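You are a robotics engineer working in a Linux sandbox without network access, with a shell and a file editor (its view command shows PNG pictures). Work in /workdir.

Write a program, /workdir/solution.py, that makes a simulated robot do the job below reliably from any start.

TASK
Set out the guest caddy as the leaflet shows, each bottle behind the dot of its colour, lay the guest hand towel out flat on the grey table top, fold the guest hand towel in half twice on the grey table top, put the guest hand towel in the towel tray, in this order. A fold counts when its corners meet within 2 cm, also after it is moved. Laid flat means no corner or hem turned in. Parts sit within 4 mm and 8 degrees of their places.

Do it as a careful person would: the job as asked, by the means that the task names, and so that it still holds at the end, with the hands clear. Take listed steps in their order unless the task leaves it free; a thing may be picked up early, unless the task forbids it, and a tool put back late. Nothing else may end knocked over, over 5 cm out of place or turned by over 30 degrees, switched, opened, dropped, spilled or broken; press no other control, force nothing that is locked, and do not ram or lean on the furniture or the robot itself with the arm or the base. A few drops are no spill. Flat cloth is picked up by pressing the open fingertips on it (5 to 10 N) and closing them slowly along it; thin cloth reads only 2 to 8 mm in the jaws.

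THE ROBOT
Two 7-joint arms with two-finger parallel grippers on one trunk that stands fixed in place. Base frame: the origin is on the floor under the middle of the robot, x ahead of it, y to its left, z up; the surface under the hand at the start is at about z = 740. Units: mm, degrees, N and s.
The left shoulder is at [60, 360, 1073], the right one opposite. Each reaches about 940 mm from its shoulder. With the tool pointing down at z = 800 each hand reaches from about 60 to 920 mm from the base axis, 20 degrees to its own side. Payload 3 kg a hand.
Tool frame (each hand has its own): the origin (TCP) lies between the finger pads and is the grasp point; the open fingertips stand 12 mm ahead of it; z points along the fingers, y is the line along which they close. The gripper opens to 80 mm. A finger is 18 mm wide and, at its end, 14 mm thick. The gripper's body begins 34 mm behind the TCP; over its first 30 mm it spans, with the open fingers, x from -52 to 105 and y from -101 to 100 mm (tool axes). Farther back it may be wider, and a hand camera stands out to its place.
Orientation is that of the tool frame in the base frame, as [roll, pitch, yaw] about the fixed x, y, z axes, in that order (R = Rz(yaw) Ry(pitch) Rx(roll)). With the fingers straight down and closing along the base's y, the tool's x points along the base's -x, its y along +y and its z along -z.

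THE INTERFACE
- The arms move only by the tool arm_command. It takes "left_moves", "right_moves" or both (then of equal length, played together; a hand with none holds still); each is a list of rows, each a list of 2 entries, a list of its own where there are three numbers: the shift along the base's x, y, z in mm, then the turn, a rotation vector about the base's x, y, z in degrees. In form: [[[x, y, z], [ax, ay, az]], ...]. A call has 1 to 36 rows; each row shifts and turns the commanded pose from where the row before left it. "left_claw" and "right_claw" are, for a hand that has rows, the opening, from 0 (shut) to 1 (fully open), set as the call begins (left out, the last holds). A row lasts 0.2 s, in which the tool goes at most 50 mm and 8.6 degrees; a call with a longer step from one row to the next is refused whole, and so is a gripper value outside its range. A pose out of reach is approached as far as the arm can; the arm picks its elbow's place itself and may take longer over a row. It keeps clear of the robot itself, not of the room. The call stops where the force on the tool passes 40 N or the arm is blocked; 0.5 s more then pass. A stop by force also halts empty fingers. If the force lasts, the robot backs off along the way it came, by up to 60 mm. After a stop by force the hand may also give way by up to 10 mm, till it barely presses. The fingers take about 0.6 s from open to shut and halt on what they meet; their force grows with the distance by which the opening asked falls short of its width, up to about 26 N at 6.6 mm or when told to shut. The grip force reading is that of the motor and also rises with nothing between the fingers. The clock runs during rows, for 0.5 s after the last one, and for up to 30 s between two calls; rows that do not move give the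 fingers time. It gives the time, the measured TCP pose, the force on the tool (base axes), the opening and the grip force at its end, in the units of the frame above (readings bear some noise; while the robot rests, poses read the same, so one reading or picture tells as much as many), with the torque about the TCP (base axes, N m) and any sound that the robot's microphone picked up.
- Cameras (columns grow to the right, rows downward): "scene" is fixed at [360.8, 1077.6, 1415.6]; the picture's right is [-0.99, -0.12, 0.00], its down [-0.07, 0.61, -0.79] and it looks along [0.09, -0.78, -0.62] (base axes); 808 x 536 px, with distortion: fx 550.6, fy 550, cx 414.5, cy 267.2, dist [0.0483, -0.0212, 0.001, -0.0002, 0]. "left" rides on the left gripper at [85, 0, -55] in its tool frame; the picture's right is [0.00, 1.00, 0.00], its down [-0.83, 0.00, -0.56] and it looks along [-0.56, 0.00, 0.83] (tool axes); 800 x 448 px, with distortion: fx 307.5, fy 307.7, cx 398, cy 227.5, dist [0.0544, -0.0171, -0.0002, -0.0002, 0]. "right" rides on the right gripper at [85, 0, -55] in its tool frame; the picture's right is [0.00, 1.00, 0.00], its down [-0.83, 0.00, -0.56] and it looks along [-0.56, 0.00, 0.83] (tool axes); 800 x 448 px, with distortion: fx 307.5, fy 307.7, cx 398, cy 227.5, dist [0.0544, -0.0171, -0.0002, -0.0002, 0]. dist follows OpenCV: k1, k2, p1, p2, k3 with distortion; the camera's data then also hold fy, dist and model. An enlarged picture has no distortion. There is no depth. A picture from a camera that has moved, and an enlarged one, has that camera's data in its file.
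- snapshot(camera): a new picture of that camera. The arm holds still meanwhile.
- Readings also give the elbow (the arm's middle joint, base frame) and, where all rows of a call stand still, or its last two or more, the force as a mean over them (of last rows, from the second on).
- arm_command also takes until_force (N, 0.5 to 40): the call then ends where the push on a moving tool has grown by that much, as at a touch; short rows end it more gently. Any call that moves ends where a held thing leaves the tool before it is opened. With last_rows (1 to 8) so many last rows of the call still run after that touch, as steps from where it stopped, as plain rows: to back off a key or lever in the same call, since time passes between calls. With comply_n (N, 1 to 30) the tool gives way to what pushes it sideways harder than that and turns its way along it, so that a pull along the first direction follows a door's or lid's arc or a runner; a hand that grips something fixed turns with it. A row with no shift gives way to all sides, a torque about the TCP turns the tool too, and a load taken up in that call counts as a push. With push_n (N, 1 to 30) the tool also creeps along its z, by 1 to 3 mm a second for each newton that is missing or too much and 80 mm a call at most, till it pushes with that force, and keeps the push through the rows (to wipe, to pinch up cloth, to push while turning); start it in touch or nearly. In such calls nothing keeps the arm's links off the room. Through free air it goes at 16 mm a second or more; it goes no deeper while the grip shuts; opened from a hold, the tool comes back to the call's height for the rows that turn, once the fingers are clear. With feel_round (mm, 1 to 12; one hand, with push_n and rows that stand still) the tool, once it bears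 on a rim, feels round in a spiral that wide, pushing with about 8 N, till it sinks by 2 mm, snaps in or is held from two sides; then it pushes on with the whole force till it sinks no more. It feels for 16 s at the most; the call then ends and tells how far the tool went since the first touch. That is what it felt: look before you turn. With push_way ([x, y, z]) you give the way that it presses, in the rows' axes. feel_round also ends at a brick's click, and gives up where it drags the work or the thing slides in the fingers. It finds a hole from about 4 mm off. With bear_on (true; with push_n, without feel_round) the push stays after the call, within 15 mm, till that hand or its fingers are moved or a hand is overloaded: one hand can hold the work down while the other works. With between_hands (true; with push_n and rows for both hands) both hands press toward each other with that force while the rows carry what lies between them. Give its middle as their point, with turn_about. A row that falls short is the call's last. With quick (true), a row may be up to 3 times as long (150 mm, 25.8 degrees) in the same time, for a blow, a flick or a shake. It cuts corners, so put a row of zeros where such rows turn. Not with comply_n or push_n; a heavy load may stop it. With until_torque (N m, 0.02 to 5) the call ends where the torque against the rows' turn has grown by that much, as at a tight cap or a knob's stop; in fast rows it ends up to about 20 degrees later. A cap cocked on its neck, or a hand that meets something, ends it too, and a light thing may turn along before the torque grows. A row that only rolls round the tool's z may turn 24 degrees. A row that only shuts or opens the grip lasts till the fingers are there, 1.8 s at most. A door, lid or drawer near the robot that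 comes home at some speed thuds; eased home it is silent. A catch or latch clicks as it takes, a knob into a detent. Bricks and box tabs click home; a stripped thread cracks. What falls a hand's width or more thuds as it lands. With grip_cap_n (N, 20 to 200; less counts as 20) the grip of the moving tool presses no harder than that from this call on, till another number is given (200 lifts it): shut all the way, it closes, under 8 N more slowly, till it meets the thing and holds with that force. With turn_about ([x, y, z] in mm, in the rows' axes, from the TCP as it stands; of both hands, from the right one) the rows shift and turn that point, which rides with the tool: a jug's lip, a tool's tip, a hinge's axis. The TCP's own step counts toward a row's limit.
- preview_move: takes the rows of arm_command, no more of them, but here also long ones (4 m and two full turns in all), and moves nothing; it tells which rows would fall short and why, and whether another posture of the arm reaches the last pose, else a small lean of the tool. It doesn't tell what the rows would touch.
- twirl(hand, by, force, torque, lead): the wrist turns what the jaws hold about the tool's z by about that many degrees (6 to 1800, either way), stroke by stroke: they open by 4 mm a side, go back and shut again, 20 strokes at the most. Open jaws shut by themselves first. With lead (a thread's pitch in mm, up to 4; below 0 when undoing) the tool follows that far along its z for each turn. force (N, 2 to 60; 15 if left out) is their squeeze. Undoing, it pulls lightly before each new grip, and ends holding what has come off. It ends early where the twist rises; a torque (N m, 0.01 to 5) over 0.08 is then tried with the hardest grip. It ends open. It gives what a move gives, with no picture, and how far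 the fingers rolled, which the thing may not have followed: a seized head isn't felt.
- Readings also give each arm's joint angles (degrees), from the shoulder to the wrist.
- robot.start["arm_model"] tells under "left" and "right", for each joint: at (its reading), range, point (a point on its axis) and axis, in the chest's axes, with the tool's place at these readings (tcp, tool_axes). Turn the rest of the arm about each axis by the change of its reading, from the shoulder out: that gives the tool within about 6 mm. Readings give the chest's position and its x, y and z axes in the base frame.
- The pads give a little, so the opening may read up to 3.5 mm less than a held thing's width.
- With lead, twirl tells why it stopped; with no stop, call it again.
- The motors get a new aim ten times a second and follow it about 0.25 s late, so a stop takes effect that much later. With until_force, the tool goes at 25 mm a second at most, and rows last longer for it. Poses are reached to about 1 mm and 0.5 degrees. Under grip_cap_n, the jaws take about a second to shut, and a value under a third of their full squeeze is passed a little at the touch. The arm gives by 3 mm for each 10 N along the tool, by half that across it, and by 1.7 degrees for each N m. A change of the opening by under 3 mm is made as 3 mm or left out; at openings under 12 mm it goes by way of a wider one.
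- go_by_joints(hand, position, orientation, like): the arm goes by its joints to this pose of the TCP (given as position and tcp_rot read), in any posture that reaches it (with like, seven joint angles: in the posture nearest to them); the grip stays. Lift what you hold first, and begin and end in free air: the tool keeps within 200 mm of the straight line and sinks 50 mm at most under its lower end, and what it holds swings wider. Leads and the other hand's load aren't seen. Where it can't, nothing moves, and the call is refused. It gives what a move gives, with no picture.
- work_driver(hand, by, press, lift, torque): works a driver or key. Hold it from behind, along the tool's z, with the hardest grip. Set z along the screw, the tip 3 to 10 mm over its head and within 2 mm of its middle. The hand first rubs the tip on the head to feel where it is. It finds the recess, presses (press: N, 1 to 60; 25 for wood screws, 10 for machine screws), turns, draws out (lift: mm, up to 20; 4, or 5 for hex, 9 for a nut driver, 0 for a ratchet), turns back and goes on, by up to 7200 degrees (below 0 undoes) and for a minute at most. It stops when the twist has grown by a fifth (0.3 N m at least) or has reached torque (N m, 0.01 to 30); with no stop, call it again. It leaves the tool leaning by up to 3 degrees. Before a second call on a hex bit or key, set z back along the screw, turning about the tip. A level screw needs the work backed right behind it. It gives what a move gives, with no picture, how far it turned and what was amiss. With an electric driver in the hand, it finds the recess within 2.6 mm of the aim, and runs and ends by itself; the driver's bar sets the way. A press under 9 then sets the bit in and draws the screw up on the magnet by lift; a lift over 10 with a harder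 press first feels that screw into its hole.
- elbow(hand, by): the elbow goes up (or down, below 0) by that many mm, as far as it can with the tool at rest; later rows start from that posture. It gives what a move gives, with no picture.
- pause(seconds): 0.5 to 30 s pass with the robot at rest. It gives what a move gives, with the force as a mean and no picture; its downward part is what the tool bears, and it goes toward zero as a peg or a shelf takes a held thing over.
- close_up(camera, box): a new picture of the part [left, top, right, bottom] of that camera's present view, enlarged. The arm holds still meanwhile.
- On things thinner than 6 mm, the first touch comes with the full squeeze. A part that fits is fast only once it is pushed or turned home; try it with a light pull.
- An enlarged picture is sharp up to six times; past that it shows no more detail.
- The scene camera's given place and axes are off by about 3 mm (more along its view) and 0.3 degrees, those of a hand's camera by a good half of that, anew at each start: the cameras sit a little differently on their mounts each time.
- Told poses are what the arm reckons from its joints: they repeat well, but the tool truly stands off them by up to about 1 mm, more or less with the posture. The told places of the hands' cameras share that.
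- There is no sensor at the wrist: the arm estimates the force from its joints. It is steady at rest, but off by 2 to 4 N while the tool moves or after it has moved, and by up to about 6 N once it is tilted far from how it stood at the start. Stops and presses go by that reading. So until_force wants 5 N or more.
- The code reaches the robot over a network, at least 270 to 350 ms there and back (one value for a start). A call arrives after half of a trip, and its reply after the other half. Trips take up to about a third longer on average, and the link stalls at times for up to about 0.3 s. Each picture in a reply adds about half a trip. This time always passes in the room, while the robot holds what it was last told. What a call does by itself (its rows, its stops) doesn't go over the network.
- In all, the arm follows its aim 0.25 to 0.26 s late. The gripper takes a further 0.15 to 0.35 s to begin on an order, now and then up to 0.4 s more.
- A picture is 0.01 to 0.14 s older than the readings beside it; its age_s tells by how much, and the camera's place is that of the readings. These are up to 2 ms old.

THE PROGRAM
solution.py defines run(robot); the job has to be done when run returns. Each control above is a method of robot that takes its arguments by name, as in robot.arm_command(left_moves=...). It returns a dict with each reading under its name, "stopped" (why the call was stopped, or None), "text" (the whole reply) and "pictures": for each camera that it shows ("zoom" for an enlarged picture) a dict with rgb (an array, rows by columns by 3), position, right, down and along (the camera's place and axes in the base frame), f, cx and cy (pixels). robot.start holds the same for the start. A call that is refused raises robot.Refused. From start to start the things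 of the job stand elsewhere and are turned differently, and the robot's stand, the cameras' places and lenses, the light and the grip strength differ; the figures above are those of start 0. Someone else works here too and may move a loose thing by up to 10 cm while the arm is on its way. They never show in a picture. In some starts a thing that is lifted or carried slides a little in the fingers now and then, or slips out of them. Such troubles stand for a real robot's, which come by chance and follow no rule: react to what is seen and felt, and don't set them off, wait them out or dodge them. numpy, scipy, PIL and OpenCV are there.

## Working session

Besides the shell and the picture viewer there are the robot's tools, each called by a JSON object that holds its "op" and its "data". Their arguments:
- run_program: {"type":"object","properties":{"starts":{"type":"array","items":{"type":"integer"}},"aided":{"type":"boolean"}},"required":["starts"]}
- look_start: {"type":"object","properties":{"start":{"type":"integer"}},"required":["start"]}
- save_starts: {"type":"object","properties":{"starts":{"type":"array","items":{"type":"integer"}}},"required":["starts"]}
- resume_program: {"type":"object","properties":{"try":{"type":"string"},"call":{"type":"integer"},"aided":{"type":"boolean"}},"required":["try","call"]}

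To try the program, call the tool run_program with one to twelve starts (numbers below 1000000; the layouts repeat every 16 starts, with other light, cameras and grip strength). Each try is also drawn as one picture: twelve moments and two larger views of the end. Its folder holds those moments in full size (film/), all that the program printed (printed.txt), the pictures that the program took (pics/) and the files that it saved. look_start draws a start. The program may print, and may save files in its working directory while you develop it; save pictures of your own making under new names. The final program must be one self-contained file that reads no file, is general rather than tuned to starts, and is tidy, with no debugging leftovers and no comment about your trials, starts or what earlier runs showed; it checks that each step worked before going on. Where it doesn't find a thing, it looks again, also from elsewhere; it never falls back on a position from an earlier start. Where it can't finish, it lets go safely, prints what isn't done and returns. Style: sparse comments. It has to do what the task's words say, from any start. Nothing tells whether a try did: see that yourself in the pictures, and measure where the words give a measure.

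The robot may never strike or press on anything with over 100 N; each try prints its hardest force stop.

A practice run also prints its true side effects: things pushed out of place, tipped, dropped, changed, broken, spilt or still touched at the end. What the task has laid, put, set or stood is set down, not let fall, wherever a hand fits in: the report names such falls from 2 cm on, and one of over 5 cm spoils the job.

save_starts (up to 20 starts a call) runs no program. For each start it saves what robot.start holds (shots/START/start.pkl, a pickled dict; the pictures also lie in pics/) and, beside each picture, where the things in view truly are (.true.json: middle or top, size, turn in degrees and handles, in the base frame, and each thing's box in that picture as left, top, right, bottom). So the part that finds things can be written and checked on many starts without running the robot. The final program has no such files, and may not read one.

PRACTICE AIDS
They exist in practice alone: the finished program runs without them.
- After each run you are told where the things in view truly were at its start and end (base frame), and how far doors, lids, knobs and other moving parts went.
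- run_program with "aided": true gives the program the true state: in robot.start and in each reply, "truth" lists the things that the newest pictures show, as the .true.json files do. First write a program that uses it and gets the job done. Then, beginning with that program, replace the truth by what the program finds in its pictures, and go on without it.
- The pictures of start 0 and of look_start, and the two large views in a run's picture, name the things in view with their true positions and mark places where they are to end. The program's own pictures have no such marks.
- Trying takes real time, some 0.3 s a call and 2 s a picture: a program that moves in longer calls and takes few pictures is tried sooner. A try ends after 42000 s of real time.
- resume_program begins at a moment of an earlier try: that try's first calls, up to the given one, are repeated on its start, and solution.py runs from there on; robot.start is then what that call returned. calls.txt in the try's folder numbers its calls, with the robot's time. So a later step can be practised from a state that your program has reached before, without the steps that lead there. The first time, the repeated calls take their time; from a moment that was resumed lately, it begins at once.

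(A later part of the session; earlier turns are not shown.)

View /workdir/dev/a.png

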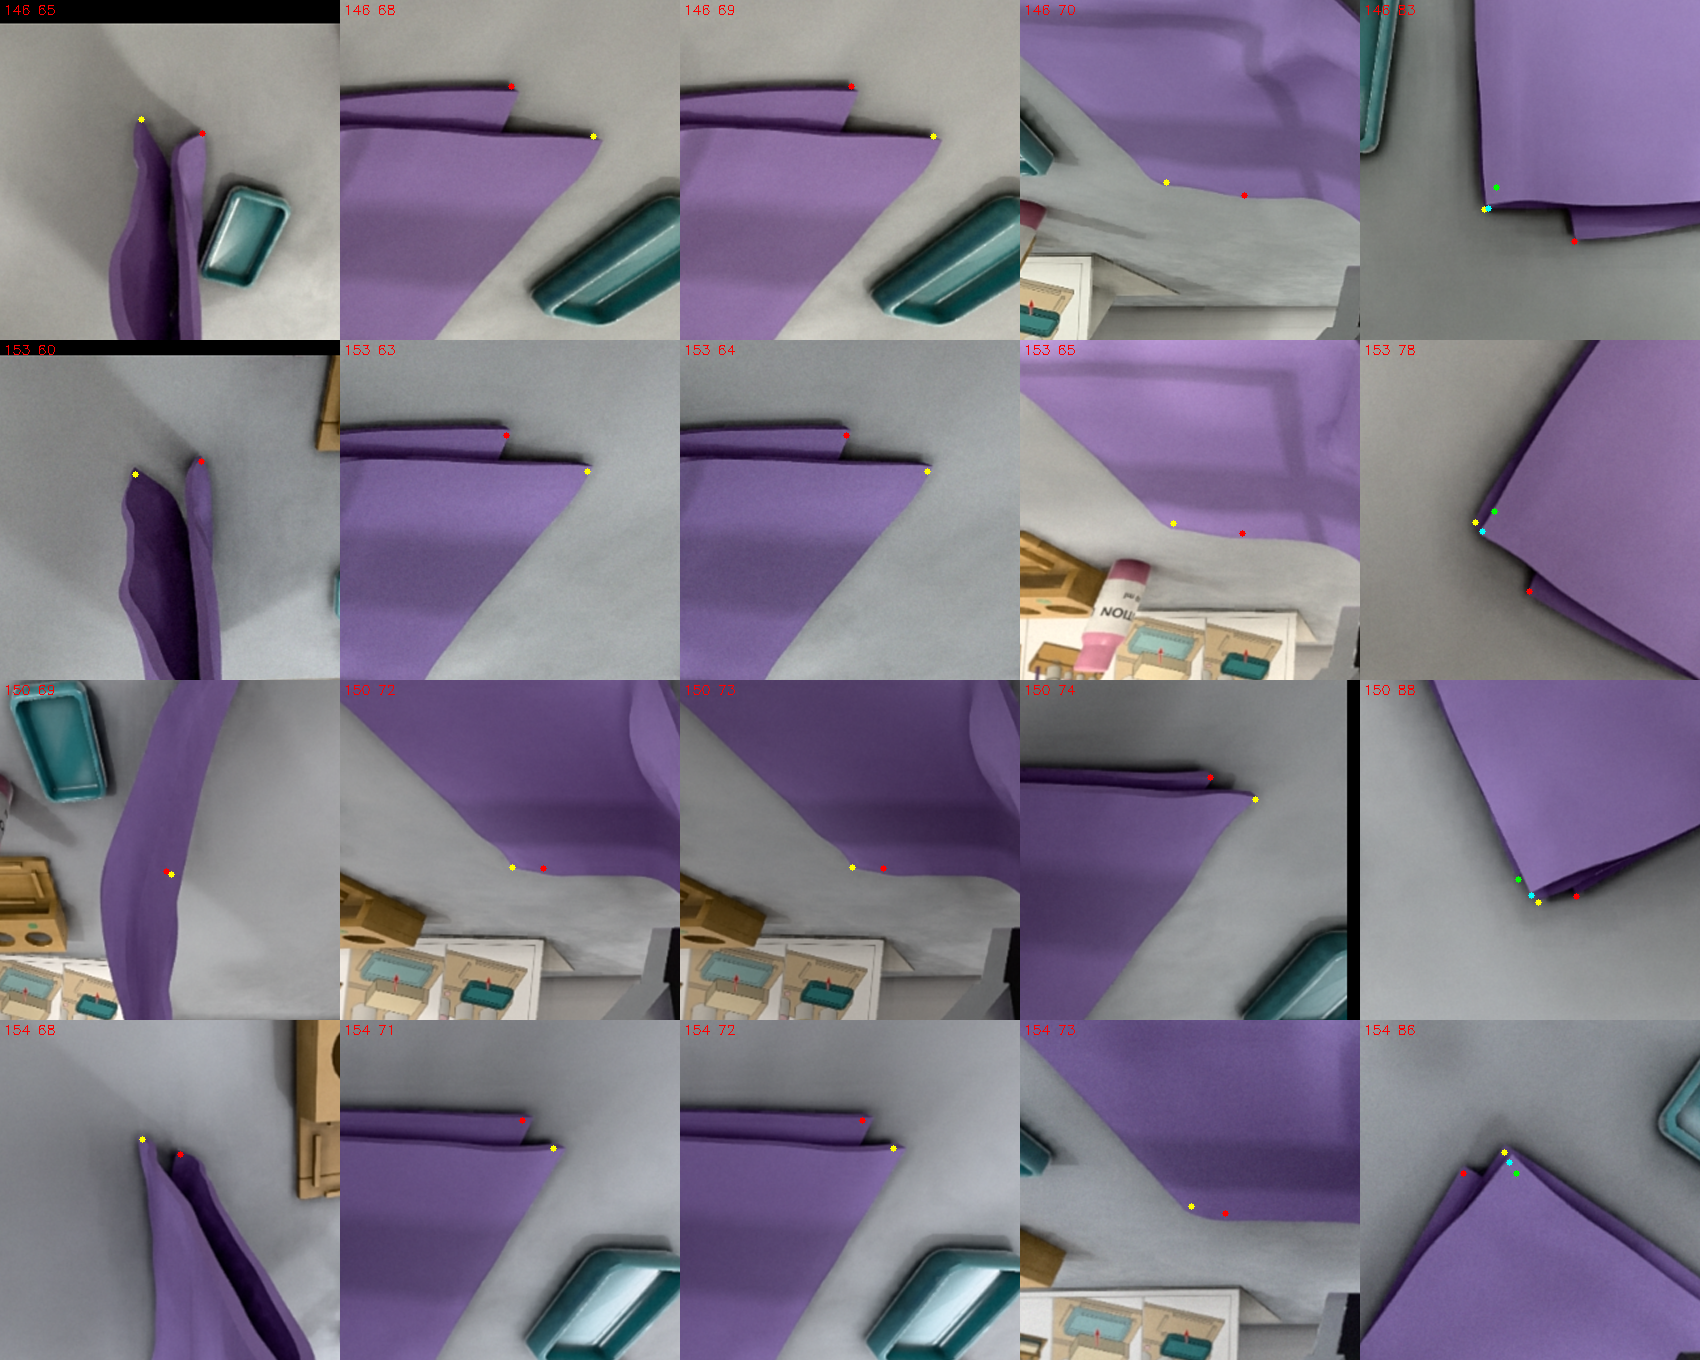

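```bash
cd /workdir; wc -l src/*.py; cat src/g_towel.py
```

```text
   310 src/a_base.py
   315 src/b_sight.py
   202 src/c_things.py
   146 src/d_bench.py
   423 src/e_caddy.py
   128 src/f_outline.py
   722 src/g_towel.py
    28 src/h_main.py
  2274 total


# ---------------------------------------------------------------- holding cloth

# The inner finger pins the cloth so deep from its edge. The outer one pushes the edge up against it, and by its height
# over the table takes that many of the layers. What ends up in the jaws falls flat again when they open.
Pinch = namedtuple("Pinch", "layers taken depth gap inner outer from_side in_jaws")
SINGLE = Pinch(1, 1, 34, 41, 3.6, 1.0, 18, 35)
DOUBLE = Pinch(2, 2, 56, 62, 7.2, 0.3, 15, 49)
PACKET = Pinch(4, 4, 66, 73, 14.4, -0.5, 0, 49)
TOP_LAYER = Pinch(2, 1, 48, 55, 9.0, 8.7, 28, 40)
TOP_CORNER = Pinch(4, 1, 44, 50, 18.4, 19.6, 20, 40)
ARM_GIVE = 1.8
AHEAD = vec(1, 0)


def together(*steps):
    return {hand: [step[hand] for step in steps] for hand in steps[0]}


def raised(poses, z):
    return {hand: moved(pose, z=z) for hand, pose in poses.items()}


def tips_of(pose):
    return carry(frame_of(pose), (0, 0, FINGERTIP))


def wrist_gap(poses):
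    wrists, tips = (np.subtract(*[carry(frame_of(pose), (0, 0, z)) for pose in poses.values()]) for z in (-207, 0))
    return min(norm(wrists) - 30 * abs(tips[0]) / norm(tips), norm(tips) + 110)


def elbow_room(poses):
    """0 where two hands have room beside each other, infinite where they would meet."""
    gap = wrist_gap(poses) if len(poses) > 1 else math.inf
    return max(0, 256 - gap) if gap > 205 else math.inf


def eased(poses, line=None):
    """The same fingertips, with the hands leaning as far as their reach needs: along the line, if one is given."""
    choices = []
    for hand, pose in poses.items():
        tips, best = tips_of(pose), []
        sideways = left_of(way(pose[3]))
        for toward in (sideways, way(azimuth(hand, tips))) if line is None else (line,):
            options = [(angle, tips_at(tips[:2], tips[2], pose[3], pose[4:] + angle * toward)) for angle in range(-68, 69, 4)]
            best.append(min(((min(strain(hand, p), 100 + abs(stretch(hand, p) - 450)) + 0.35 * abs(angle)
                              + 20 * max(0, TABLE + 12 - p[2] - (PALM @ axes(p)[2]).min()), p)
                             for angle, p in options), key=cost_of))
        choices.append(best)
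    options = [(sum(cost for cost, _ in choice), dict(zip(poses, (pose for _, pose in choice))))
               for choice in itertools.product(*choices)]
    return min(options, key=lambda option: option[0] + min(elbow_room(option[1]), 200))[1]


def deeper(pinch, misses):
    more = min(4 * misses, 8, 80 - pinch.gap)
    return pinch._replace(depth=pinch.depth + more, gap=pinch.gap + more, in_jaws=pinch.in_jaws + 0.7 * more)


def facing(corners):
    """For each hand, the way along the hem toward the other."""
    return {hand: unit(corners[OTHER[hand]] - corners[hand]) for hand in corners}


def across(corners, toward):
    normal = left_of(facing(corners)["left"])
    return normal * np.sign(normal @ toward)


def midway(corners):
    return np.mean(list(corners.values()), 0)


def on_hem(hand, spot, along, inward, z, pitch=0.0, roll=0.0):
    """Fingers astride a line along the hem, with the camera outward."""
    return tips_at(spot, z, easy_yaw(hand, spot, heading(along)), pitch * along + roll * inward)


def slope_of(pinch):
    return (pinch.inner - pinch.outer) / (pinch.gap + 14)


def pinching(hand, corner, along, inward, pinch, pitch):
    spot = corner + pinch.from_side * along + (pinch.depth - pinch.gap / 2) * inward
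    z = TABLE + 0.3 + pinch.inner - slope_of(pinch) * pinch.gap / 2 + 0.157 * abs(pitch)
    return on_hem(hand, spot, along, inward, z, pitch, math.degrees(slope_of(pinch)))


def inward_of(pose, pinch):
    closing = left_of(way(pose[3]))
    return closing * np.sign(closing @ pose[4:] * slope_of(pinch))


def respaced(corners, span):
    """Corners so far apart; of two that lie one behind the other, the far one stays."""
    along, excess = facing(corners), norm(np.subtract(*corners.values())) - span
    return {hand: corner + along[hand] * excess * (1 + along[hand][0]) / 2 for hand, corner in corners.items()}


def abreast(hands, half, middle, z, onward=AHEAD):
    """Poses that hold a hem so high, square to the way onward."""
    return eased({hand: tips_at(middle + half * SIDE[hand] * left_of(onward), TABLE + z, heading(onward) - 90 * SIDE[hand])
                  for hand in hands})


def swing(start, goal):
    """Steps from one hold to another in which the hands turn round their middle, and rise early."""
    ends = [{hand: tips_of(pose) for hand, pose in poses.items()} for poses in (start, goal)]
    steps = []
    for share in (0.25, 0.5, 0.75):
        step, middle = {}, np.average([midway(end) for end in ends], 0, (1 - share, share))
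        for hand in start:
            first, last = (end[hand][:2] - midway(end)[:2] for end in ends)
            angle = heading(last) + (1 - share) * wrap(heading(first) - heading(last))
            xy = middle[:2] + np.interp(share, (0, 1), (norm(first), norm(last))) * way(angle)
            z = np.interp(math.sqrt(share), (0, 1), [end[hand][2] for end in ends])
            step[hand] = tips_at(xy, z, np.interp(share, (0, 1), (start[hand][3], goal[hand][3])))
        steps.append(eased(step))
    return steps + [goal]


def trailing(hands, half, origin, onward, length, spare=0):
    """Steps from where the towel hangs free to where its held hem lies at the origin, and the rest onward from it.
    The free end lands nearer by the spare length, which piles up under the hands."""
    path = np.array([(length + 44, length + 14)] * 5 + [(length + 4, length - 16), (0.815 * length, 0.85 * length),
                                                         (0.45 * length, 0.44 * length), (60, 48), (SINGLE.in_jaws, 10)])
    if spare:
        path = np.maximum(path - (spare, 0), (75, 45))
    return [abreast(hands, half, origin + far * onward, z, onward) for far, z in path]


def clear_of(blocks, poses):
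    """The same poses, raised as far as the hands need."""
    return next((higher for higher in (raised(poses, z) for z in range(0, 160, 12))
                 if all(crowding(pose, 30, blocks) < math.inf for pose in higher.values())), raised(poses, 160))


def level_quad(near, depth):
    return near + np.array([(depth, -0.5), (depth, 0.5), (0, 0.5), (0, -0.5)]) * (1, WIDTH)


# ---------------------------------------------------------------- the towel

Stroke = namedtuple("Stroke", "cost starts targets pitches picks drops")
FOLDED_LENGTH, FOLDED_WIDTH = 207.0, 153.0
SHAPES = ((LENGTH, WIDTH, 16), (FOLDED_LENGTH, WIDTH, 24), (FOLDED_LENGTH, FOLDED_WIDTH, 36))
TRAY_FLOOR, TRAY_ROOM = TABLE + 6, vec(138, 103)
# In the second fold the upper layer takes the shorter way round, so the first one sets it a little aside.
SET_ASIDE, MEET, TUG = 7.0, 20.0, 1.0


class Towel:
    def __init__(self, bench):
        self.bench, self.arms, self.eyes = bench, bench.arms, bench.eyes
        self.where = bench.caddy[:2, 3] + (-70, 380)
        self.near = self.far = self.sideways = None
        self.misses = self.slides = self.peels = self.idle = self.redone = 0
        self.hint, self.shunned = ([], 0), []
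        self.hem_end, self.packet = 0.0, False
        self.set_aside, self.apart = SET_ASIDE, [math.inf] * 3

    # ---- seeing

    def look(self, layers=1):
        """The whole outline, from above."""
        best = None
        for distance, shift in ((560, 0), (560, 0), (620, 0), (620, 250), (620, -250)):
            view = self.bench.look_at(self.where + (-15, shift), distance - 50 * layers)
            self.bench.spot_tray([view])
            outline = Outline(view, layers)
            if outline.area:
                best, self.where = outline, outline.middle
                if outline.seen.mean() > (0.995 if distance < 600 else 0.9):
                    break
        if best is None:
            raise GiveUp("the towel isn't found")
        return best

    def sight(self, corners, outward, layers, within):
        """Each hand's camera finds its corner anew; None if one doesn't."""
        along, found = facing(corners), {}
        for hand, corner in corners.items():
            outline = Outline(self.eyes.look(hand), layers)
            found[hand] = outline.square_corner(corner, heading(outward - along[hand]), within)
        return None if any(corner is None for corner in found.values()) else found

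    # ---- planning

    def stroke(self, starts, targets, pinch, blocks):
        """The best lean of each hand along the hem for taking these corners to those."""
        onward, rated = unit(midway(targets) - midway(starts)), {}
        for hand in HANDS:
            along, ahead, rated[hand] = facing(starts)[hand], facing(targets)[hand], []
            for pitch in range(-30, 31, 6):
                poses = [pinching(hand, starts[hand], along, across(starts, onward), pinch, pitch),
                         on_hem(hand, targets[hand] + pinch.from_side * ahead - pinch.in_jaws * onward, ahead, onward,
                                TABLE + 6 + 12 * pinch.taken, pitch)]
                cost = sum(strain(hand, pose) for pose in poses) + 0.3 * abs(pitch) + 0.4 * max(0, 24 * along[0] - pitch) * (along[0] > 0.7)
                if cost < math.inf:
                    rated[hand].append((cost + sum(crowding(moved(pose, z=2), pinch.gap, blocks) for pose in poses), pitch, *poses))
        options = [Stroke(math.inf, starts, targets, None, None, None)]
        for pair in itertools.product(*rated.values()):
            costs, pitches, picks, drops = (dict(zip(HANDS, values)) for values in zip(*pair))
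            options.append(Stroke(sum(costs.values()) + elbow_room(picks), starts, targets, pitches, picks, drops))
        return min(options, key=cost_of)

    def first_strokes(self, quad, far, blocks):
        targets = {hand: far + (0, WIDTH / 2 * SIDE[hand]) for hand in HANDS}
        return [self.stroke({"left": quad[2], "right": quad[3]}, targets, SINGLE, blocks)]

    def second_strokes(self, quad, sideways, blocks):
        order = (0, 1) if sideways > 0 else (1, 0)
        return sorted((self.stroke(*({far: quad[a], OTHER[far]: quad[3 - a]} for a in order), DOUBLE, blocks)
                       for far in HANDS), key=cost_of)

    def choose_site(self):
        """Where the near hem is to lie when the towel is spread, where the far one when it is folded,
        and toward which side the second fold goes."""
        blocks, edge, rated = self.bench.blocks(), self.bench.edge, []
        area = lattice((0, LENGTH), (-WIDTH / 2, WIDTH / 2), step=12)
        area = area[np.abs((area - (LENGTH / 2, 0)) / (LENGTH, WIDTH)).max(1) > 0.49]
        for near in lattice((edge + 12, edge + 132), self.bench.caddy[1, 3] + (270, 550), step=8):
            clear = np.array([block.beside(area + near).min() for block in blocks])
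            folded = min(norm(near + (9, 135 * SIDE[hand]) - SHOULDER[hand][:2]) for hand in HANDS)
            far = max(norm(near + (LENGTH, 135 * SIDE[hand]) - SHOULDER[hand][:2]) for hand in HANDS)
            rated.append((np.sum((40 - clear).clip(0) ** 2) / 16 + max(0, edge + 34 - near[0]) ** 2 / 8
                          + max(0, 325 - folded) ** 2 / 25 + max(0, far - 790) ** 2 / 400
                          + sum(4 * max(0, 24 - norm(near - old)) for old in self.shunned), near))
        for _, self.near in sorted(rated, key=cost_of)[:40]:
            if self.first_strokes(level_quad(self.near, LENGTH), self.near + (280, 0), blocks)[0].cost < math.inf:
                break
        rated = []
        for shift in lattice((200, 320), (-40, 40), step=40):
            far = self.near + shift
            clear = min(block.beside(area * (0.6, 1) + far - (FOLDED_LENGTH + 20, 0)).min() for block in blocks)
            cost = (self.first_strokes(level_quad(self.near, LENGTH), far, blocks)[0].cost + max(0, 45 - clear) ** 2 / 12
                    + 0.3 * abs(shift[1]) + 0.03 * abs(far[0] - 580))
            half = level_quad(far - (FOLDED_LENGTH, 0), FOLDED_LENGTH)
            rated += [(cost + stroke.cost - 4 * sideways, far, sideways, stroke)
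                      for sideways in (1, -1) for stroke in self.second_strokes(half, sideways, blocks)]
        rated.sort(key=cost_of)
        _, self.far, self.sideways, _ = next((option for option in rated if option[0] < math.inf
                                              and self.approach(option[3].picks, option[3].drops)), rated[0])
        self.shunned.append(self.near)

    def grips(self, hand, corner, sense, pinch, blocks):
        """(cost, pose) for the ways to pinch the hem that leaves a corner anticlockwise (1) or clockwise (-1)."""
        hem, found = heading(corner.inward) - sense * corner.angle / 2, []
        side = pinch.from_side + np.clip(pinch.depth / math.tan(math.radians(min(corner.angle, 90))), 0, 16)
        for skew, pitch in itertools.product((0, -14, 16, -26, 32), range(-36, 37, 6)):
            if pitch == -36 and found and min(map(cost_of, found)) < 15 + abs(skew):
                break
            along = way(hem - sense * skew)
            at = corner.at + (side - 0.5 * skew) * way(hem) - pinch.from_side * along
            pose = pinching(hand, at, along, sense * left_of(along), pinch, pitch)
            cost = strain(hand, pose) + 0.3 * abs(pitch) + abs(skew) if tips_of(pose)[0] > self.bench.edge + 8 else math.inf
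            if cost < math.inf and (crowded := crowding(moved(pose, z=2), pinch.gap, blocks)) < 15:
                found.append((cost + crowded, pose))
        return found

    def hem_grips(self, first, second, pinch):
        """Poses of both hands for pinching the ends of a hem, the best first, then some with more room between them."""
        blocks, found = self.bench.blocks(), []
        for hand in HANDS:
            turning = wrap(heading((first.at - second.at) * SIDE[hand]) - 90)
            if abs(turning) > 135:
                continue
            untwisted = ([grip for grip in self.grips(h, *end, pinch, blocks) if abs(grip[1][3] + 90 * SIDE[h] - turning) < 120]
                         for h, end in ((hand, (first, 1)), (OTHER[hand], (second, -1))))
            options = [(a + b + elbow_room({hand: p, OTHER[hand]: q}) + abs(turning) / 4, {hand: p, OTHER[hand]: q})
                       for (a, p), (b, q) in itertools.product(*untwisted)]
            while options:
                found.append(min(options, key=cost_of))
                options = [option for option in options if wrist_gap(option[1]) > wrist_gap(found[-1][1]) + 35]
        return [poses for cost, poses in sorted(found, key=cost_of)[:5] if cost < 170]

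    def crosswise_site(self):
        """Where to lay a long hem so that both hands can then take the short one on the right."""
        for shift in sorted(lattice((20, 100), (50, 130), step=40), key=norm):
< truncated lines 292-467 >
... * all(any(norm(end.at - spot) < 75 for spot in spots) for end in hem[1:])

        pinch, hems = deeper(SINGLE, self.misses), sorted(outline.hems(), key=doubt)[:8]
        if outline.is_rectangle(*SHAPES[1]) and self.peels < 2:
            pinch, hems = TOP_LAYER._replace(outer=TOP_LAYER.outer + 1 + 2 * self.peels), [(0, *outline.end_corners(self.hem_end))]
            self.peels += 1
        elif self.packet or any(outline.is_rectangle(*SHAPES[1], ahead) for ahead in (0, 90)):
            hems = []
        if self.misses > 3 or self.misses and outline.points[:, 0].min() < self.bench.edge:
            hems = []
        for hem in hems:
            ends, second_best = hem[1:], doubt(hem) > doubt(hems[0]) + 0.7
            if second_best and outline.area < 0.7 and self.slides < 2:
                self.slides += 1
                if self.draw_in(outline, *hems[0][1:]):
                    return
            poses = next(filter(self.hover, self.hem_grips(*ends, pinch)), None)
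            if poses:
                self.slides, self.hint = 0, ([end.at for end in ends], 2 * self.misses - 1)
                if not self.pinch(poses, pinch):
                    return
                doubled = max(map(self.arms.gap, HANDS)) > 4.85 + 0.7 * pinch.layers
                if doubled and pinch.layers > 1:
                    return self.release(HANDS, pinch.gap)
                self.hint, self.peels = ([], 0), self.peels * doubled
                return self.lay(poses, doubled)
        self.misses = self.slides = self.peels = 0
        self.shake_out(outline)

    # ---- folding

    def take_hem(self, stroke, pinch):
        """Looks at two corners again from above them, and pinches them; gives the distance between them."""
        inward = across(stroke.starts, midway(stroke.targets) - midway(stroke.starts))
        corners = self.sight(stroke.starts, -inward, pinch.layers, 30)
        if not corners:
            return None
        poses = {hand: pinching(hand, corners[hand], facing(corners)[hand], inward, pinch, stroke.pitches[hand]) for hand in HANDS}
        if not self.pinch(poses, pinch):
            return None
        if min(map(self.arms.gap, HANDS)) < 2.4 * pinch.taken:
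            self.misses += 1
            return self.release(HANDS, pinch.gap)
        return norm(np.subtract(*corners.values()))

    def turn_over(self, strokes, pinch, length, aim):
        """Carries a hem over the towel's middle; in the first fold the whole towel is drawn along to the far end of the site.
        It aims by the corners that it sees at the targets. Gives the stroke as it was done, if it was."""
        pinch = deeper(pinch, self.misses)
        stroke = next((s for s in strokes if s.cost < math.inf and self.hover(s.picks, s.drops)), None)
        span = stroke and self.take_hem(stroke, pinch)
        self.idle = 0 if span else self.idle + 1
        if not span:
            return None
        targets = stroke.targets
        onward = across(targets, midway(targets) - midway(stroke.starts))
        flap, low = length / 2 - pinch.in_jaws, TABLE + 6 + 12 * pinch.taken

        def over(back, z):
            corners, along = aim(targets, span), facing(targets)
            poses = {hand: on_hem(hand, corners[hand] + pinch.from_side * along[hand] - back * onward, along[hand],
                                  onward, z, stroke.pitches[hand]) for hand in HANDS}
            return eased(poses, onward) if z > low + 30 else poses

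        def arc(along, up):
            return over(length / 2 - along * flap, low + up * flap)

        peel = [{hand: moved(pose, 15 * onward, 40) for hand, pose in self.held(HANDS).items()}]
        peel += [over(back, TABLE + z) for back, z in ((271, 195), (211, 234), (178, 175))] if pinch.layers == 1 else [
            arc(-0.55, 0.65), arc(-0.05, 0.92)]
        for steps, within in ((peel, 70), (None, 25)):
            if not self.carry(*(steps or (arc(0.4, 0.8), arc(0.64, 0.5), arc(0.82, 0.25)))):
                return self.put_down()
            targets = self.sight(targets, onward, pinch.layers, within) or targets
            onward = across(targets, onward)
        if not self.carry(arc(0.95, 0.06), arc(1, 0), arc(1, 0), step=15):
            return self.put_down()
        self.release(HANDS, pinch.gap + 6)
        self.where, self.hem_end, self.peels, self.packet = midway(targets) - length / 4 * onward, 0.0, 0, pinch.layers > 1
        return stroke._replace(targets=targets)

    def gauge(self, hand, target, normals, layers):
        """Along the two normals: how far the top layer's corner, and how far the outermost, lie beyond the target."""
        view = self.eyes.look(hand)
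        top = top_corner(view, target, normals, layers)
        outer = Outline(view, layers).square_corner(target, heading(normals.sum(0)), 50)
        return None if top is None or outer is None else (normals @ (top - target), normals @ (outer - target))

    def allowance(self):
        """The more often the towel has been begun again, the less is asked of it."""
        return MEET + 1.5 * max(0, self.redone - 5)

    def good_enough(self, stage, apart):
        self.apart[stage] = apart
        good = apart < self.allowance()
        self.redone += not good
        return good

    def scatter(self, stroke, lead):
        """How far apart the corners lie that the first fold has brought together."""
        targets, along, seen = stroke.targets, facing(stroke.targets), {}
        onward = across(targets, AHEAD)
        self.arms.follow(together(eased({hand: on_hem(hand, targets[hand] + 22 * along[hand] + 55 * onward, along[hand], onward,
                                                      TABLE + 135, stroke.pitches[hand]) for hand in HANDS})), gap=80)
        for hand in HANDS:
            seen[hand] = self.gauge(hand, targets[hand], np.array([onward, -along[hand]]), 2)
            if not seen[hand]:
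                return math.inf
        staying, turning = seen[lead][0] + (1.5, 2), seen[OTHER[lead]][0] + (3, 0)
        self.set_aside = staying[1]
        return max(norm(staying), norm(turning) - 1)

    def first_fold(self, outline):
        lead = "left" if self.sideways > 0 else "right"

        def aim(targets, span):
            along, onward = facing(targets)[OTHER[lead]], across(targets, AHEAD)
            slack = max(3, norm(np.subtract(*targets.values())) - span)
            # A thin grip holds less of the hem.
            ahead = {hand: np.interp(self.arms.gap(hand), (3.1, 4.3), (7, 0)) for hand in HANDS}
            return {lead: targets[lead] + (SET_ASIDE - max(0, slack - 7) / 2) * along + (ahead[lead] - 3.5) * onward,
                    OTHER[lead]: targets[OTHER[lead]] + (SET_ASIDE + min(slack, 3.5 + slack / 2)) * along
                    + ahead[OTHER[lead]] * onward}

        stroke = self.turn_over(self.first_strokes(outline.quad(), self.far, self.bench.blocks()), SINGLE, LENGTH, aim)
        return 1 if stroke and self.good_enough(0, self.scatter(stroke, lead)) else 0

    def second_fold(self, outline):
        def aim(targets, span):
            # Carrying the packet will shift its upper half toward the hem end.
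            return {hand: corner - (4, 5 * self.sideways) for hand, corner in respaced(targets, span - 2).items()}

        stroke = self.turn_over(self.second_strokes(outline.quad(), self.sideways, self.bench.blocks()), DOUBLE, WIDTH, aim)
        if not stroke:
            return 1
        lowest = max(stroke.targets.values(), key=lambda corner: corner[0]) - (0, self.set_aside * self.sideways)
        return 2 if self.good_enough(1, self.square_up(self.look(4), lowest)) else 0

    # ---- the packet

    def in_tray(self, points):
        local = carry(np.linalg.inv(self.bench.tray), at_height(points, TABLE))[..., :2]
        return bool((np.abs(local) < TRAY_ROOM + 4).all())

    def floor(self, xy):
        return TRAY_FLOOR if self.in_tray(xy) else TABLE

    def ways_to_move(self, outline, middle, directions):
        """(cost, way, pinch, steps): the hem end is pinched, lifted till the packet hangs, and trailed down."""
        quad, blocks = outline.quad(self.hem_end), self.bench.blocks(hollow=True)
        along, under = unit(quad[1] - quad[0]), self.floor(outline.middle) - TABLE
        inward, hanging, end = left_of(along), FOLDED_LENGTH - PACKET.in_jaws, FOLDED_LENGTH / 2 - PACKET.in_jaws - 8
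        aside = self.sideways * (norm(quad[1] - quad[0]) / 2 - 55)
        spot = quad[:2].mean(0) + aside * along
        for hand, sense, onward in itertools.product(HANDS, (1, -1), directions):
            picks = [moved(pinching(hand, spot, sense * along, inward, PACKET, pitch), z=under) for pitch in range(-18, 19, 6)]
            cost, pick = min(((strain(hand, pose) + abs(pose[4:] @ along) + crowding(moved(pose, z=3), PACKET.gap, blocks), pose)
                              for pose in picks), key=cost_of)
            yaw = easy_yaw(hand, middle, pick[3] + heading(onward) - heading(-inward) + 4 * self.sideways)
            steps = [eased({hand: moved(pick, (back * hanging + 25) * inward, up * hanging + 35)})
                     for back, up in ((0.03, 0), (0.2, 0.5), (0.4, 1.2))]
            steps += [eased({hand: tips_at(middle + (aside - 14 * self.sideways) * left_of(onward) + (end - back * hanging) * onward,
                                           TRAY_FLOOR + 28 + up * hanging, yaw)}, onward)
                      for back, up in ((1.05, 1.25), (1.03, 0.88), (0.82, 0.65), (0.42, 0.3), (0.18, 0.08), (0, 0))]
            cost += sum(strain(hand, step[hand]) + 0.2 * norm(step[hand][4:]) for step in steps[3:]) / 3 + 0.05 * abs(yaw - pick[3])
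            yield cost + norm(steps[-1][hand][4:]), onward, {hand: pick}, steps

    def transfer(self, outline, middle, directions):
        """Moves the packet, to lie there with its hem end toward one of the directions."""
        ways = sorted(self.ways_to_move(outline, middle, directions), key=cost_of)
        onward, poses, steps = next((w[1:] for w in ways if w[0] < math.inf and self.hover(w[2], *w[3])), (None,) * 3)
        taken = poses and self.pinch(poses, PACKET)
        self.idle = 0 if taken else self.idle + 1
        if not taken:
            return False
        if not (self.carry(*steps[:4]) and self.arms.hold(poses, 3) and self.carry(*steps[4:])):
            return self.put_down()
        self.release(poses, 80)
        self.where, self.hem_end = middle, heading(onward)
        return True

    def inspect(self, outline):
        """Where the packet's top corner lies, the way from there to the outermost, and the normals of its two open sides."""
        quad = outline.quad(self.hem_end)
        corner, onward = quad[int(self.sideways > 0)], unit(quad[0] - quad[3] + quad[1] - quad[2])
        normals = np.array([onward, self.sideways * left_of(onward)])
        rated = []
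        for hand, yaw, slant in itertools.product(HANDS, range(0, 360, 30), (0, 12, 24)):
            pose = looking(vec(corner - 5 * normals.sum(0), TABLE + 20), 210, easy_yaw(hand, corner, yaw), slant)
            rated.append((strain(hand, pose) + slant + 0.1 * abs(wrap(yaw - azimuth(hand, corner))), hand, pose))
        _, hand, pose = min(rated, key=cost_of)
        self.bench.park(OTHER[hand])
        self.arms.travel(hand, pose, self.bench.headroom(), gap=80)
        seen = self.gauge(hand, corner, normals, 4)
        return seen and (corner + seen[0] @ normals, (seen[1] - seen[0]) @ normals, normals)

    def take_corner(self, outline, seen=None, lift=-1.5):
        """Pinches the packet's top corner alone; gives the hand and its pose if it holds."""
        seen = seen or self.inspect(outline)
        if not seen:
            return None
        corner, _, (onward, outward) = seen
        blocks, under, rated = self.bench.blocks(hollow=True), self.floor(corner) - TABLE, []
        pinch = TOP_CORNER._replace(outer=TOP_CORNER.outer + lift)
        for hand, sense, pitch in itertools.product(HANDS, (1, -1), range(-24, 25, 8)):
            pose = pinching(hand, corner + (sense - 1) * pinch.from_side * onward, -sense * onward, -outward, pinch, pitch)
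            pose = moved(pose, z=under)
            rated.append((strain(hand, pose) + 0.4 * abs(pitch) + crowding(moved(pose, z=2), pinch.gap, blocks, room=5), {hand: pose}))
        poses = next((poses for cost, poses in sorted(rated, key=cost_of)[:5] if cost < math.inf and self.hover(poses)), None)
        return poses if poses and self.pinch(poses, pinch) else None

    def square_up(self, outline, lowest=None):
        """How far apart the four corners lie, if need be after a tug at the top one. The lowest can't be seen."""
        lift = 0.0
        for tries in range(6):
            seen = outline.is_rectangle(*SHAPES[2], self.hem_end) and self.inspect(outline)
            if not seen:
                return math.inf
            corner, beyond, _ = seen
            overhang = 0 if tries or lowest is None else norm(corner + beyond - lowest) + 3
            if overhang > self.allowance():
                return overhang
            apart = norm(beyond) - 1
            if apart < min(MEET, MEET - 2 + tries) or apart > 2 * MEET or tries == 5:
                return apart
            poses = self.take_corner(outline, seen, lift)
            single = poses and max(map(self.arms.gap, poses)) < 7.5
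            lift += 0 if single else 2.5 if poses else -2
            if single:
                held = self.held(poses)
                self.carry(*[{hand: moved(pose, share * TUG * beyond, z) for hand, pose in held.items()}
                             for share, z in ((0, 8), (1, 8), (1, 4))], step=4)
            if poses:
                self.release(poses, TOP_CORNER.gap + 6)
            outline = self.look(4)

    def stow(self, outline):
        self.bench.find_tray()
        tray = self.bench.tray[:2]
        if not self.transfer(self.look(4), tray[:, 3], [tray[:, 0], -tray[:, 0]]):
            return 2
        outline = self.look(4)
        if not self.in_tray(outline.points):
            return 2
        return 3 if self.good_enough(2, self.square_up(outline)) else 0

    def advance(self, folds):
        """Takes the next step with a towel that should have so many folds; gives how many it has then, 3 once it is stowed."""
        outline = self.look(2 ** folds)
        if self.idle > 3:
            self.idle = 0
            self.choose_site()
        elif outline.is_rectangle(*SHAPES[folds], self.hem_end * (folds == 2)):
            return (self.first_fold, self.second_fold, self.stow)[folds](outline)
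        self.spread(outline)
        return 0

    def put_away(self):
        """True if the corners met at each stage."""
        self.choose_site()
        folds = 0
        for _ in range(60):
            folds = self.advance(folds)
            if folds == 3:
                return max(self.apart) < MEET
        raise GiveUp("the towel doesn't come out neatly folded")
```

```bash
cd /workdir; cat dev/x0.py; cat dev/x3.py; cat src/h_main.py
```

```text
def ridge_plan(T,ends,side,P):
    blocks=T.bench.blocks(); along=unit(ends[1]-ends[0]); options=[]
    for far in HANDS:
        spots={far:ends[1]-P['b']*along+P['off']*side,OTHER[far]:ends[0]+P['a']*along+P['off']*side}; rated={}
        if (spots['left']-spots['right'])[1]<-100: continue
        for h in HANDS:
            f=facing(spots)[h]; rated[h]=[]
            for pitch in range(-30,31,6):
                pose=on_hem(h,spots[h],f,side,TABLE+P['z']+0.157*abs(pitch),pitch)
                cost=strain(h,pose)+strain(h,moved(pose,P['shift']+70*side,150))+strain(h,moved(pose,P['shift']+25*side,20))+0.3*abs(pitch)+0.4*max(0,P.get('lean',18)*f[0]-pitch)*(f[0]>0.7)
                if cost<math.inf: rated[h].append((cost+crowding(moved(pose,z=2),P['gap'],blocks),pose))
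        for pair in itertools.product(*rated.values()):
            poses=dict(zip(HANDS,[p for _,p in pair])); options.append((sum(c for c,_ in pair)+elbow_room(poses),poses))
    return sorted(options,key=cost_of)[:4]
def ridge_fold(T,ends,side,length,P,film=lambda tag:0):
    A=T.arms; options=ridge_plan(T,ends,side,P)
    poses=next((p for c,p in options if c<math.inf and T.hover(p)),None)
    if not poses: log('no ridge',[c for c,_ in options]); return False
    A.follow(together(raised(poses,40)),gap=P['gap'])
    A.follow(together(raised(poses,8)),8,until_force=9)
    if P.get('push'):
        A.follow(together(*[poses]*2),2,grip_cap_n=20)
        A.hold(poses,4,push_n=P['push'],push_way=[0,0,-1]); note=[(heights(A,h,side),I(A.now[h+'_contact_force'][2])) for h in poses]
        A.hold(poses,6,gap=0,push_n=P['push'],push_way=[0,0,-1],grip_cap_n=20)
    else:
        A.follow(together(*[raised(poses,-ARM_GIVE)]*2),1.6,grip_cap_n=20); note=[(heights(A,h,side),I(A.now[h+'_contact_force'][2])) for h in poses]
        for g in P['steps']: A.hold(poses,3,gap=g*P['gap'])
        A.command({h:[[[0,0,5],[0,0,0]]]+[STILL]*2 for h in poses},0)
    log(SPY.n,SPY.t,'ridge',[A.gap(h) for h in poses],note,[I(p) for p in poses.values()]); film('pinched')
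    if min(map(A.gap,HANDS))<P.get('least',1.2): return T.release(poses,P['gap'])
    panel=length/2-25
    def at(back,z,roll=0,shift=P['shift']):
        out={}
        for h,p in poses.items():
            R=turn(*(-roll*left_of(side)))@axes(p); q=pose_of(h,rigid(R,vec(tips_of(p)[:2]+shift+back*side,TABLE+z)-FINGERTIP*R[:,2])); q[3]=wrap(q[3],p[3]); out[h]=q
        return out
    r=P['roll']
    hang=length/2-12; knee=hang-P['dip']; kb=25+1.05*(knee-14)
    ok=T.carry(at(0,40,0,0),at(0,hang*.75,0,0),at(0,hang+25,0,0),at(kb+P['run']+10,hang+25),at(kb+P['run'],hang+12),step=30)
    if ok: ok=T.carry(at(kb,knee),step=P['pace']); film('touched')
    if ok: ok=T.carry(at(25,14),step=25)
    if not ok: log('lost',[A.gap(h) for h in poses]); return T.put_down()
    T.release(HANDS,P['open'],-P['wipe']*side)
    T.where,T.hem_end,T.peels,T.packet=np.mean(ends,0)+P['shift']+length/4*side,0.0,0,length<350
    return True
RP=dict(a=30,b=22,z=6.0,gap=50,steps=(.72,.44,0),open=36,wipe=36,off=0,shift=vec(0,0),roll=0,low=20)
TRAYS={0:(496,592),1:(702,367),2:(577,376),3:(488,505),4:(681,420),5:(592,119),6:(644,351),7:(634,421),8:(646,365),9:(629,373),10:(710,374),11:(575,299),12:(583,475),13:(393,395),14:(449,557),15:(603,386)}
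def layout(b):
    t=SPY.truth.get('towel tray'); c=vec(t['centre'][:2]) if t else b.tray[:2,3]
    return min(TRAYS,key=lambda k:norm(c-TRAYS[k]))

def fold_z(T,o,P,film):
    A=T.arms; pinch=DOUBLE._replace(**P['pinch']); strokes=T.second_strokes(o.quad(),-T.sideways,T.bench.blocks())
    stroke=next((s for s in strokes if s.cost<math.inf and T.hover(s.picks)),None)
    if not stroke: log('no stroke',[s.cost for s in strokes]); return False
    span=T.take_hem(stroke,pinch)
    if not span: return False
    film('pinched'); starts=stroke.starts; onward=across(starts,midway(stroke.targets)-midway(starts)); low=TABLE+P['low']
    def over(corners,u,z):
        along=facing(corners); poses={h:on_hem(h,corners[h]+pinch.from_side*along[h]+u*onward,along[h],onward,z,stroke.pitches[h]) for h in HANDS}
        return eased(poses,onward) if z>low+30 and not P.get('stiff') else poses
    S=respaced(starts,span-2); hang=WIDTH-pinch.in_jaws; knee=hang-P['dip']; u0=-10; u1=u0+P['run']; u2=u1+1.05*(knee-122); flap=WIDTH/2-pinch.in_jaws
    ok=T.carry({h:moved(p,10*onward,40) for h,p in T.held(HANDS).items()},over(S,80,TABLE+190),over(S,80,TABLE+hang+30),over(S,u0-10,TABLE+hang+30),over(S,u0,TABLE+hang+14),step=30); film('hanging')
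    if ok: ok=T.carry(over(S,u1,TABLE+knee),step=P['pace']) and T.carry(over(S,u2,TABLE+122)); film('landed')
    if not ok: log('lost'); return T.put_down()
    targets={h:S[h]+(u2-140)*onward for h in HANDS}
    def arc(along,up): return over({h:c-(4,0)+P['aim']*onward for h,c in respaced(targets,span-2).items()},WIDTH/2-along*flap,low+up*flap)
    for within in (60,25):
        seen=T.sight(targets,-onward,2,within); log('   seen',seen and [I(seen[h]-targets[h]) for h in HANDS]); targets=seen or targets; onward=across(targets,onward)
        if not T.carry(*((arc(.4,.8),arc(.64,.5),arc(.82,.25)) if within>25 else (arc(.95,.06),arc(1,0),arc(1,0))),step=25 if within>25 else 15): log('lost'); return T.put_down()
    film('over')
    T.release(HANDS,pinch.gap+6); T.where,T.hem_end,T.peels,T.packet=midway(targets)+75*onward,0.0,0,True
    return True
LIMIT=200
@guarded
def run(robot):
    trace_towel(); b=Bench(robot); b.get_bearings(); loose(b); T=Towel(b); A=b.arms; L=layout(b); k=[0,1,2,3,6,7,9,10,11,12,14,15,4,5,8,13].index(L)
    T.choose_site(); s=T.sideways=-T.sideways
    o=flat(T,2)
    if not o: return
    globals()['LIMIT']=400
    C=tw(); i=np.argsort(C[:,0]); B,F=(sorted(j,key=lambda k:-C[k,1]*s) for j in(i[:2],i[2:]))
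    q=o.quad(); ends=np.array([(q[0]+q[3])/2,(q[1]+q[2])/2]); side=-left_of(unit(ends[1]-ends[0]))
    P=dict(RP,a=22,b=22,z=2,gap=50,off=[3,7][k%2],dip=[25,40][k//2%2],run=[110,160][k//2%2],pace=[20,45,20][k%3],shift=T.far-(FOLDED_LENGTH,0)-ends.mean(0))
    log('P1 L',L,[P[n] for n in('off','dip','run','pace')],'mid',I(ends.mean(0)-C[:,:2].mean(0)))
    order=[B[0],F[0],F[1],B[1]]
    def film(tag):
        if tag=='pinched' and order[0]==B[0]: return
        b.eyes.look('left'); C=tw()[order]; log('   ',tag,[I((c-C[0])*(1,s,1)) for c in C[1:]],I(C[0]))
    if not ridge_fold(T,ends,side,LENGTH,P,film): return
    o=T.look(2); C=tw()[order]; f=vec(1,s,1); log(SPY.n,SPY.t,'ERR1',I((C[1]-C[0])*f),I((C[2]-C[3])*f),o.is_rectangle(*SHAPES[1]))
    if not o.is_rectangle(*SHAPES[1]): return
    T.order=order=[order[2],order[3],order[0],order[1]]
    P=dict(pinch={},low=[30,24][k%2],aim=0,dip=[25,40][k//3%2],run=[100,140][k//3%2],pace=[20,45][k//6%2]); log('P2',P)
    for _ in range(2):
        if fold_z(T,o,P,film): break
        o=T.look(2)
        if not o.is_rectangle(*SHAPES[1]): return
    else: return
    o=T.look(4); T.inspect(o); log(SPY.n,SPY.t,'ERR2',*state(T))
    if SPY.t>240 or not o.is_rectangle(*SHAPES[2]): return
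    tray=b.tray[:2]
    if T.transfer(o,tray[:,3],[tray[:,0],-tray[:,0]]): o=T.look(4); T.inspect(o); log(SPY.n,SPY.t,'ERR3',*state(T))


# ---------------------------------------------------------------- the job

def do_job(bench, undone):
    caddy = Caddy(bench)
    view = bench.get_bearings()
    caddy.read_dots(view)
    towel = Towel(bench)
    undone["caddy"] = caddy.set_out(view)
    for _ in range(2):
        if undone["caddy"]:
            towel.draw_aside()
            undone["caddy"] = caddy.set_out()
    undone["towel"] = [] if towel.put_away() else ["its corners meeting within 2 cm"]
    caddy.look_over()
    undone["caddy"] = caddy.set_out()


def run(robot):
    bench = Bench(robot)
    undone = {"caddy": [part.name for part in bench.parts], "towel": ["folding it and putting it in the tray"]}
    try:
        do_job(bench, undone)
    except Exception as reason:
        print("Stopped:", reason)
    bench.clear_hands()
    print("\n".join(f"Not done, {job}: {', '.join(what)}" for job, what in undone.items() if what) or "Done.")
```

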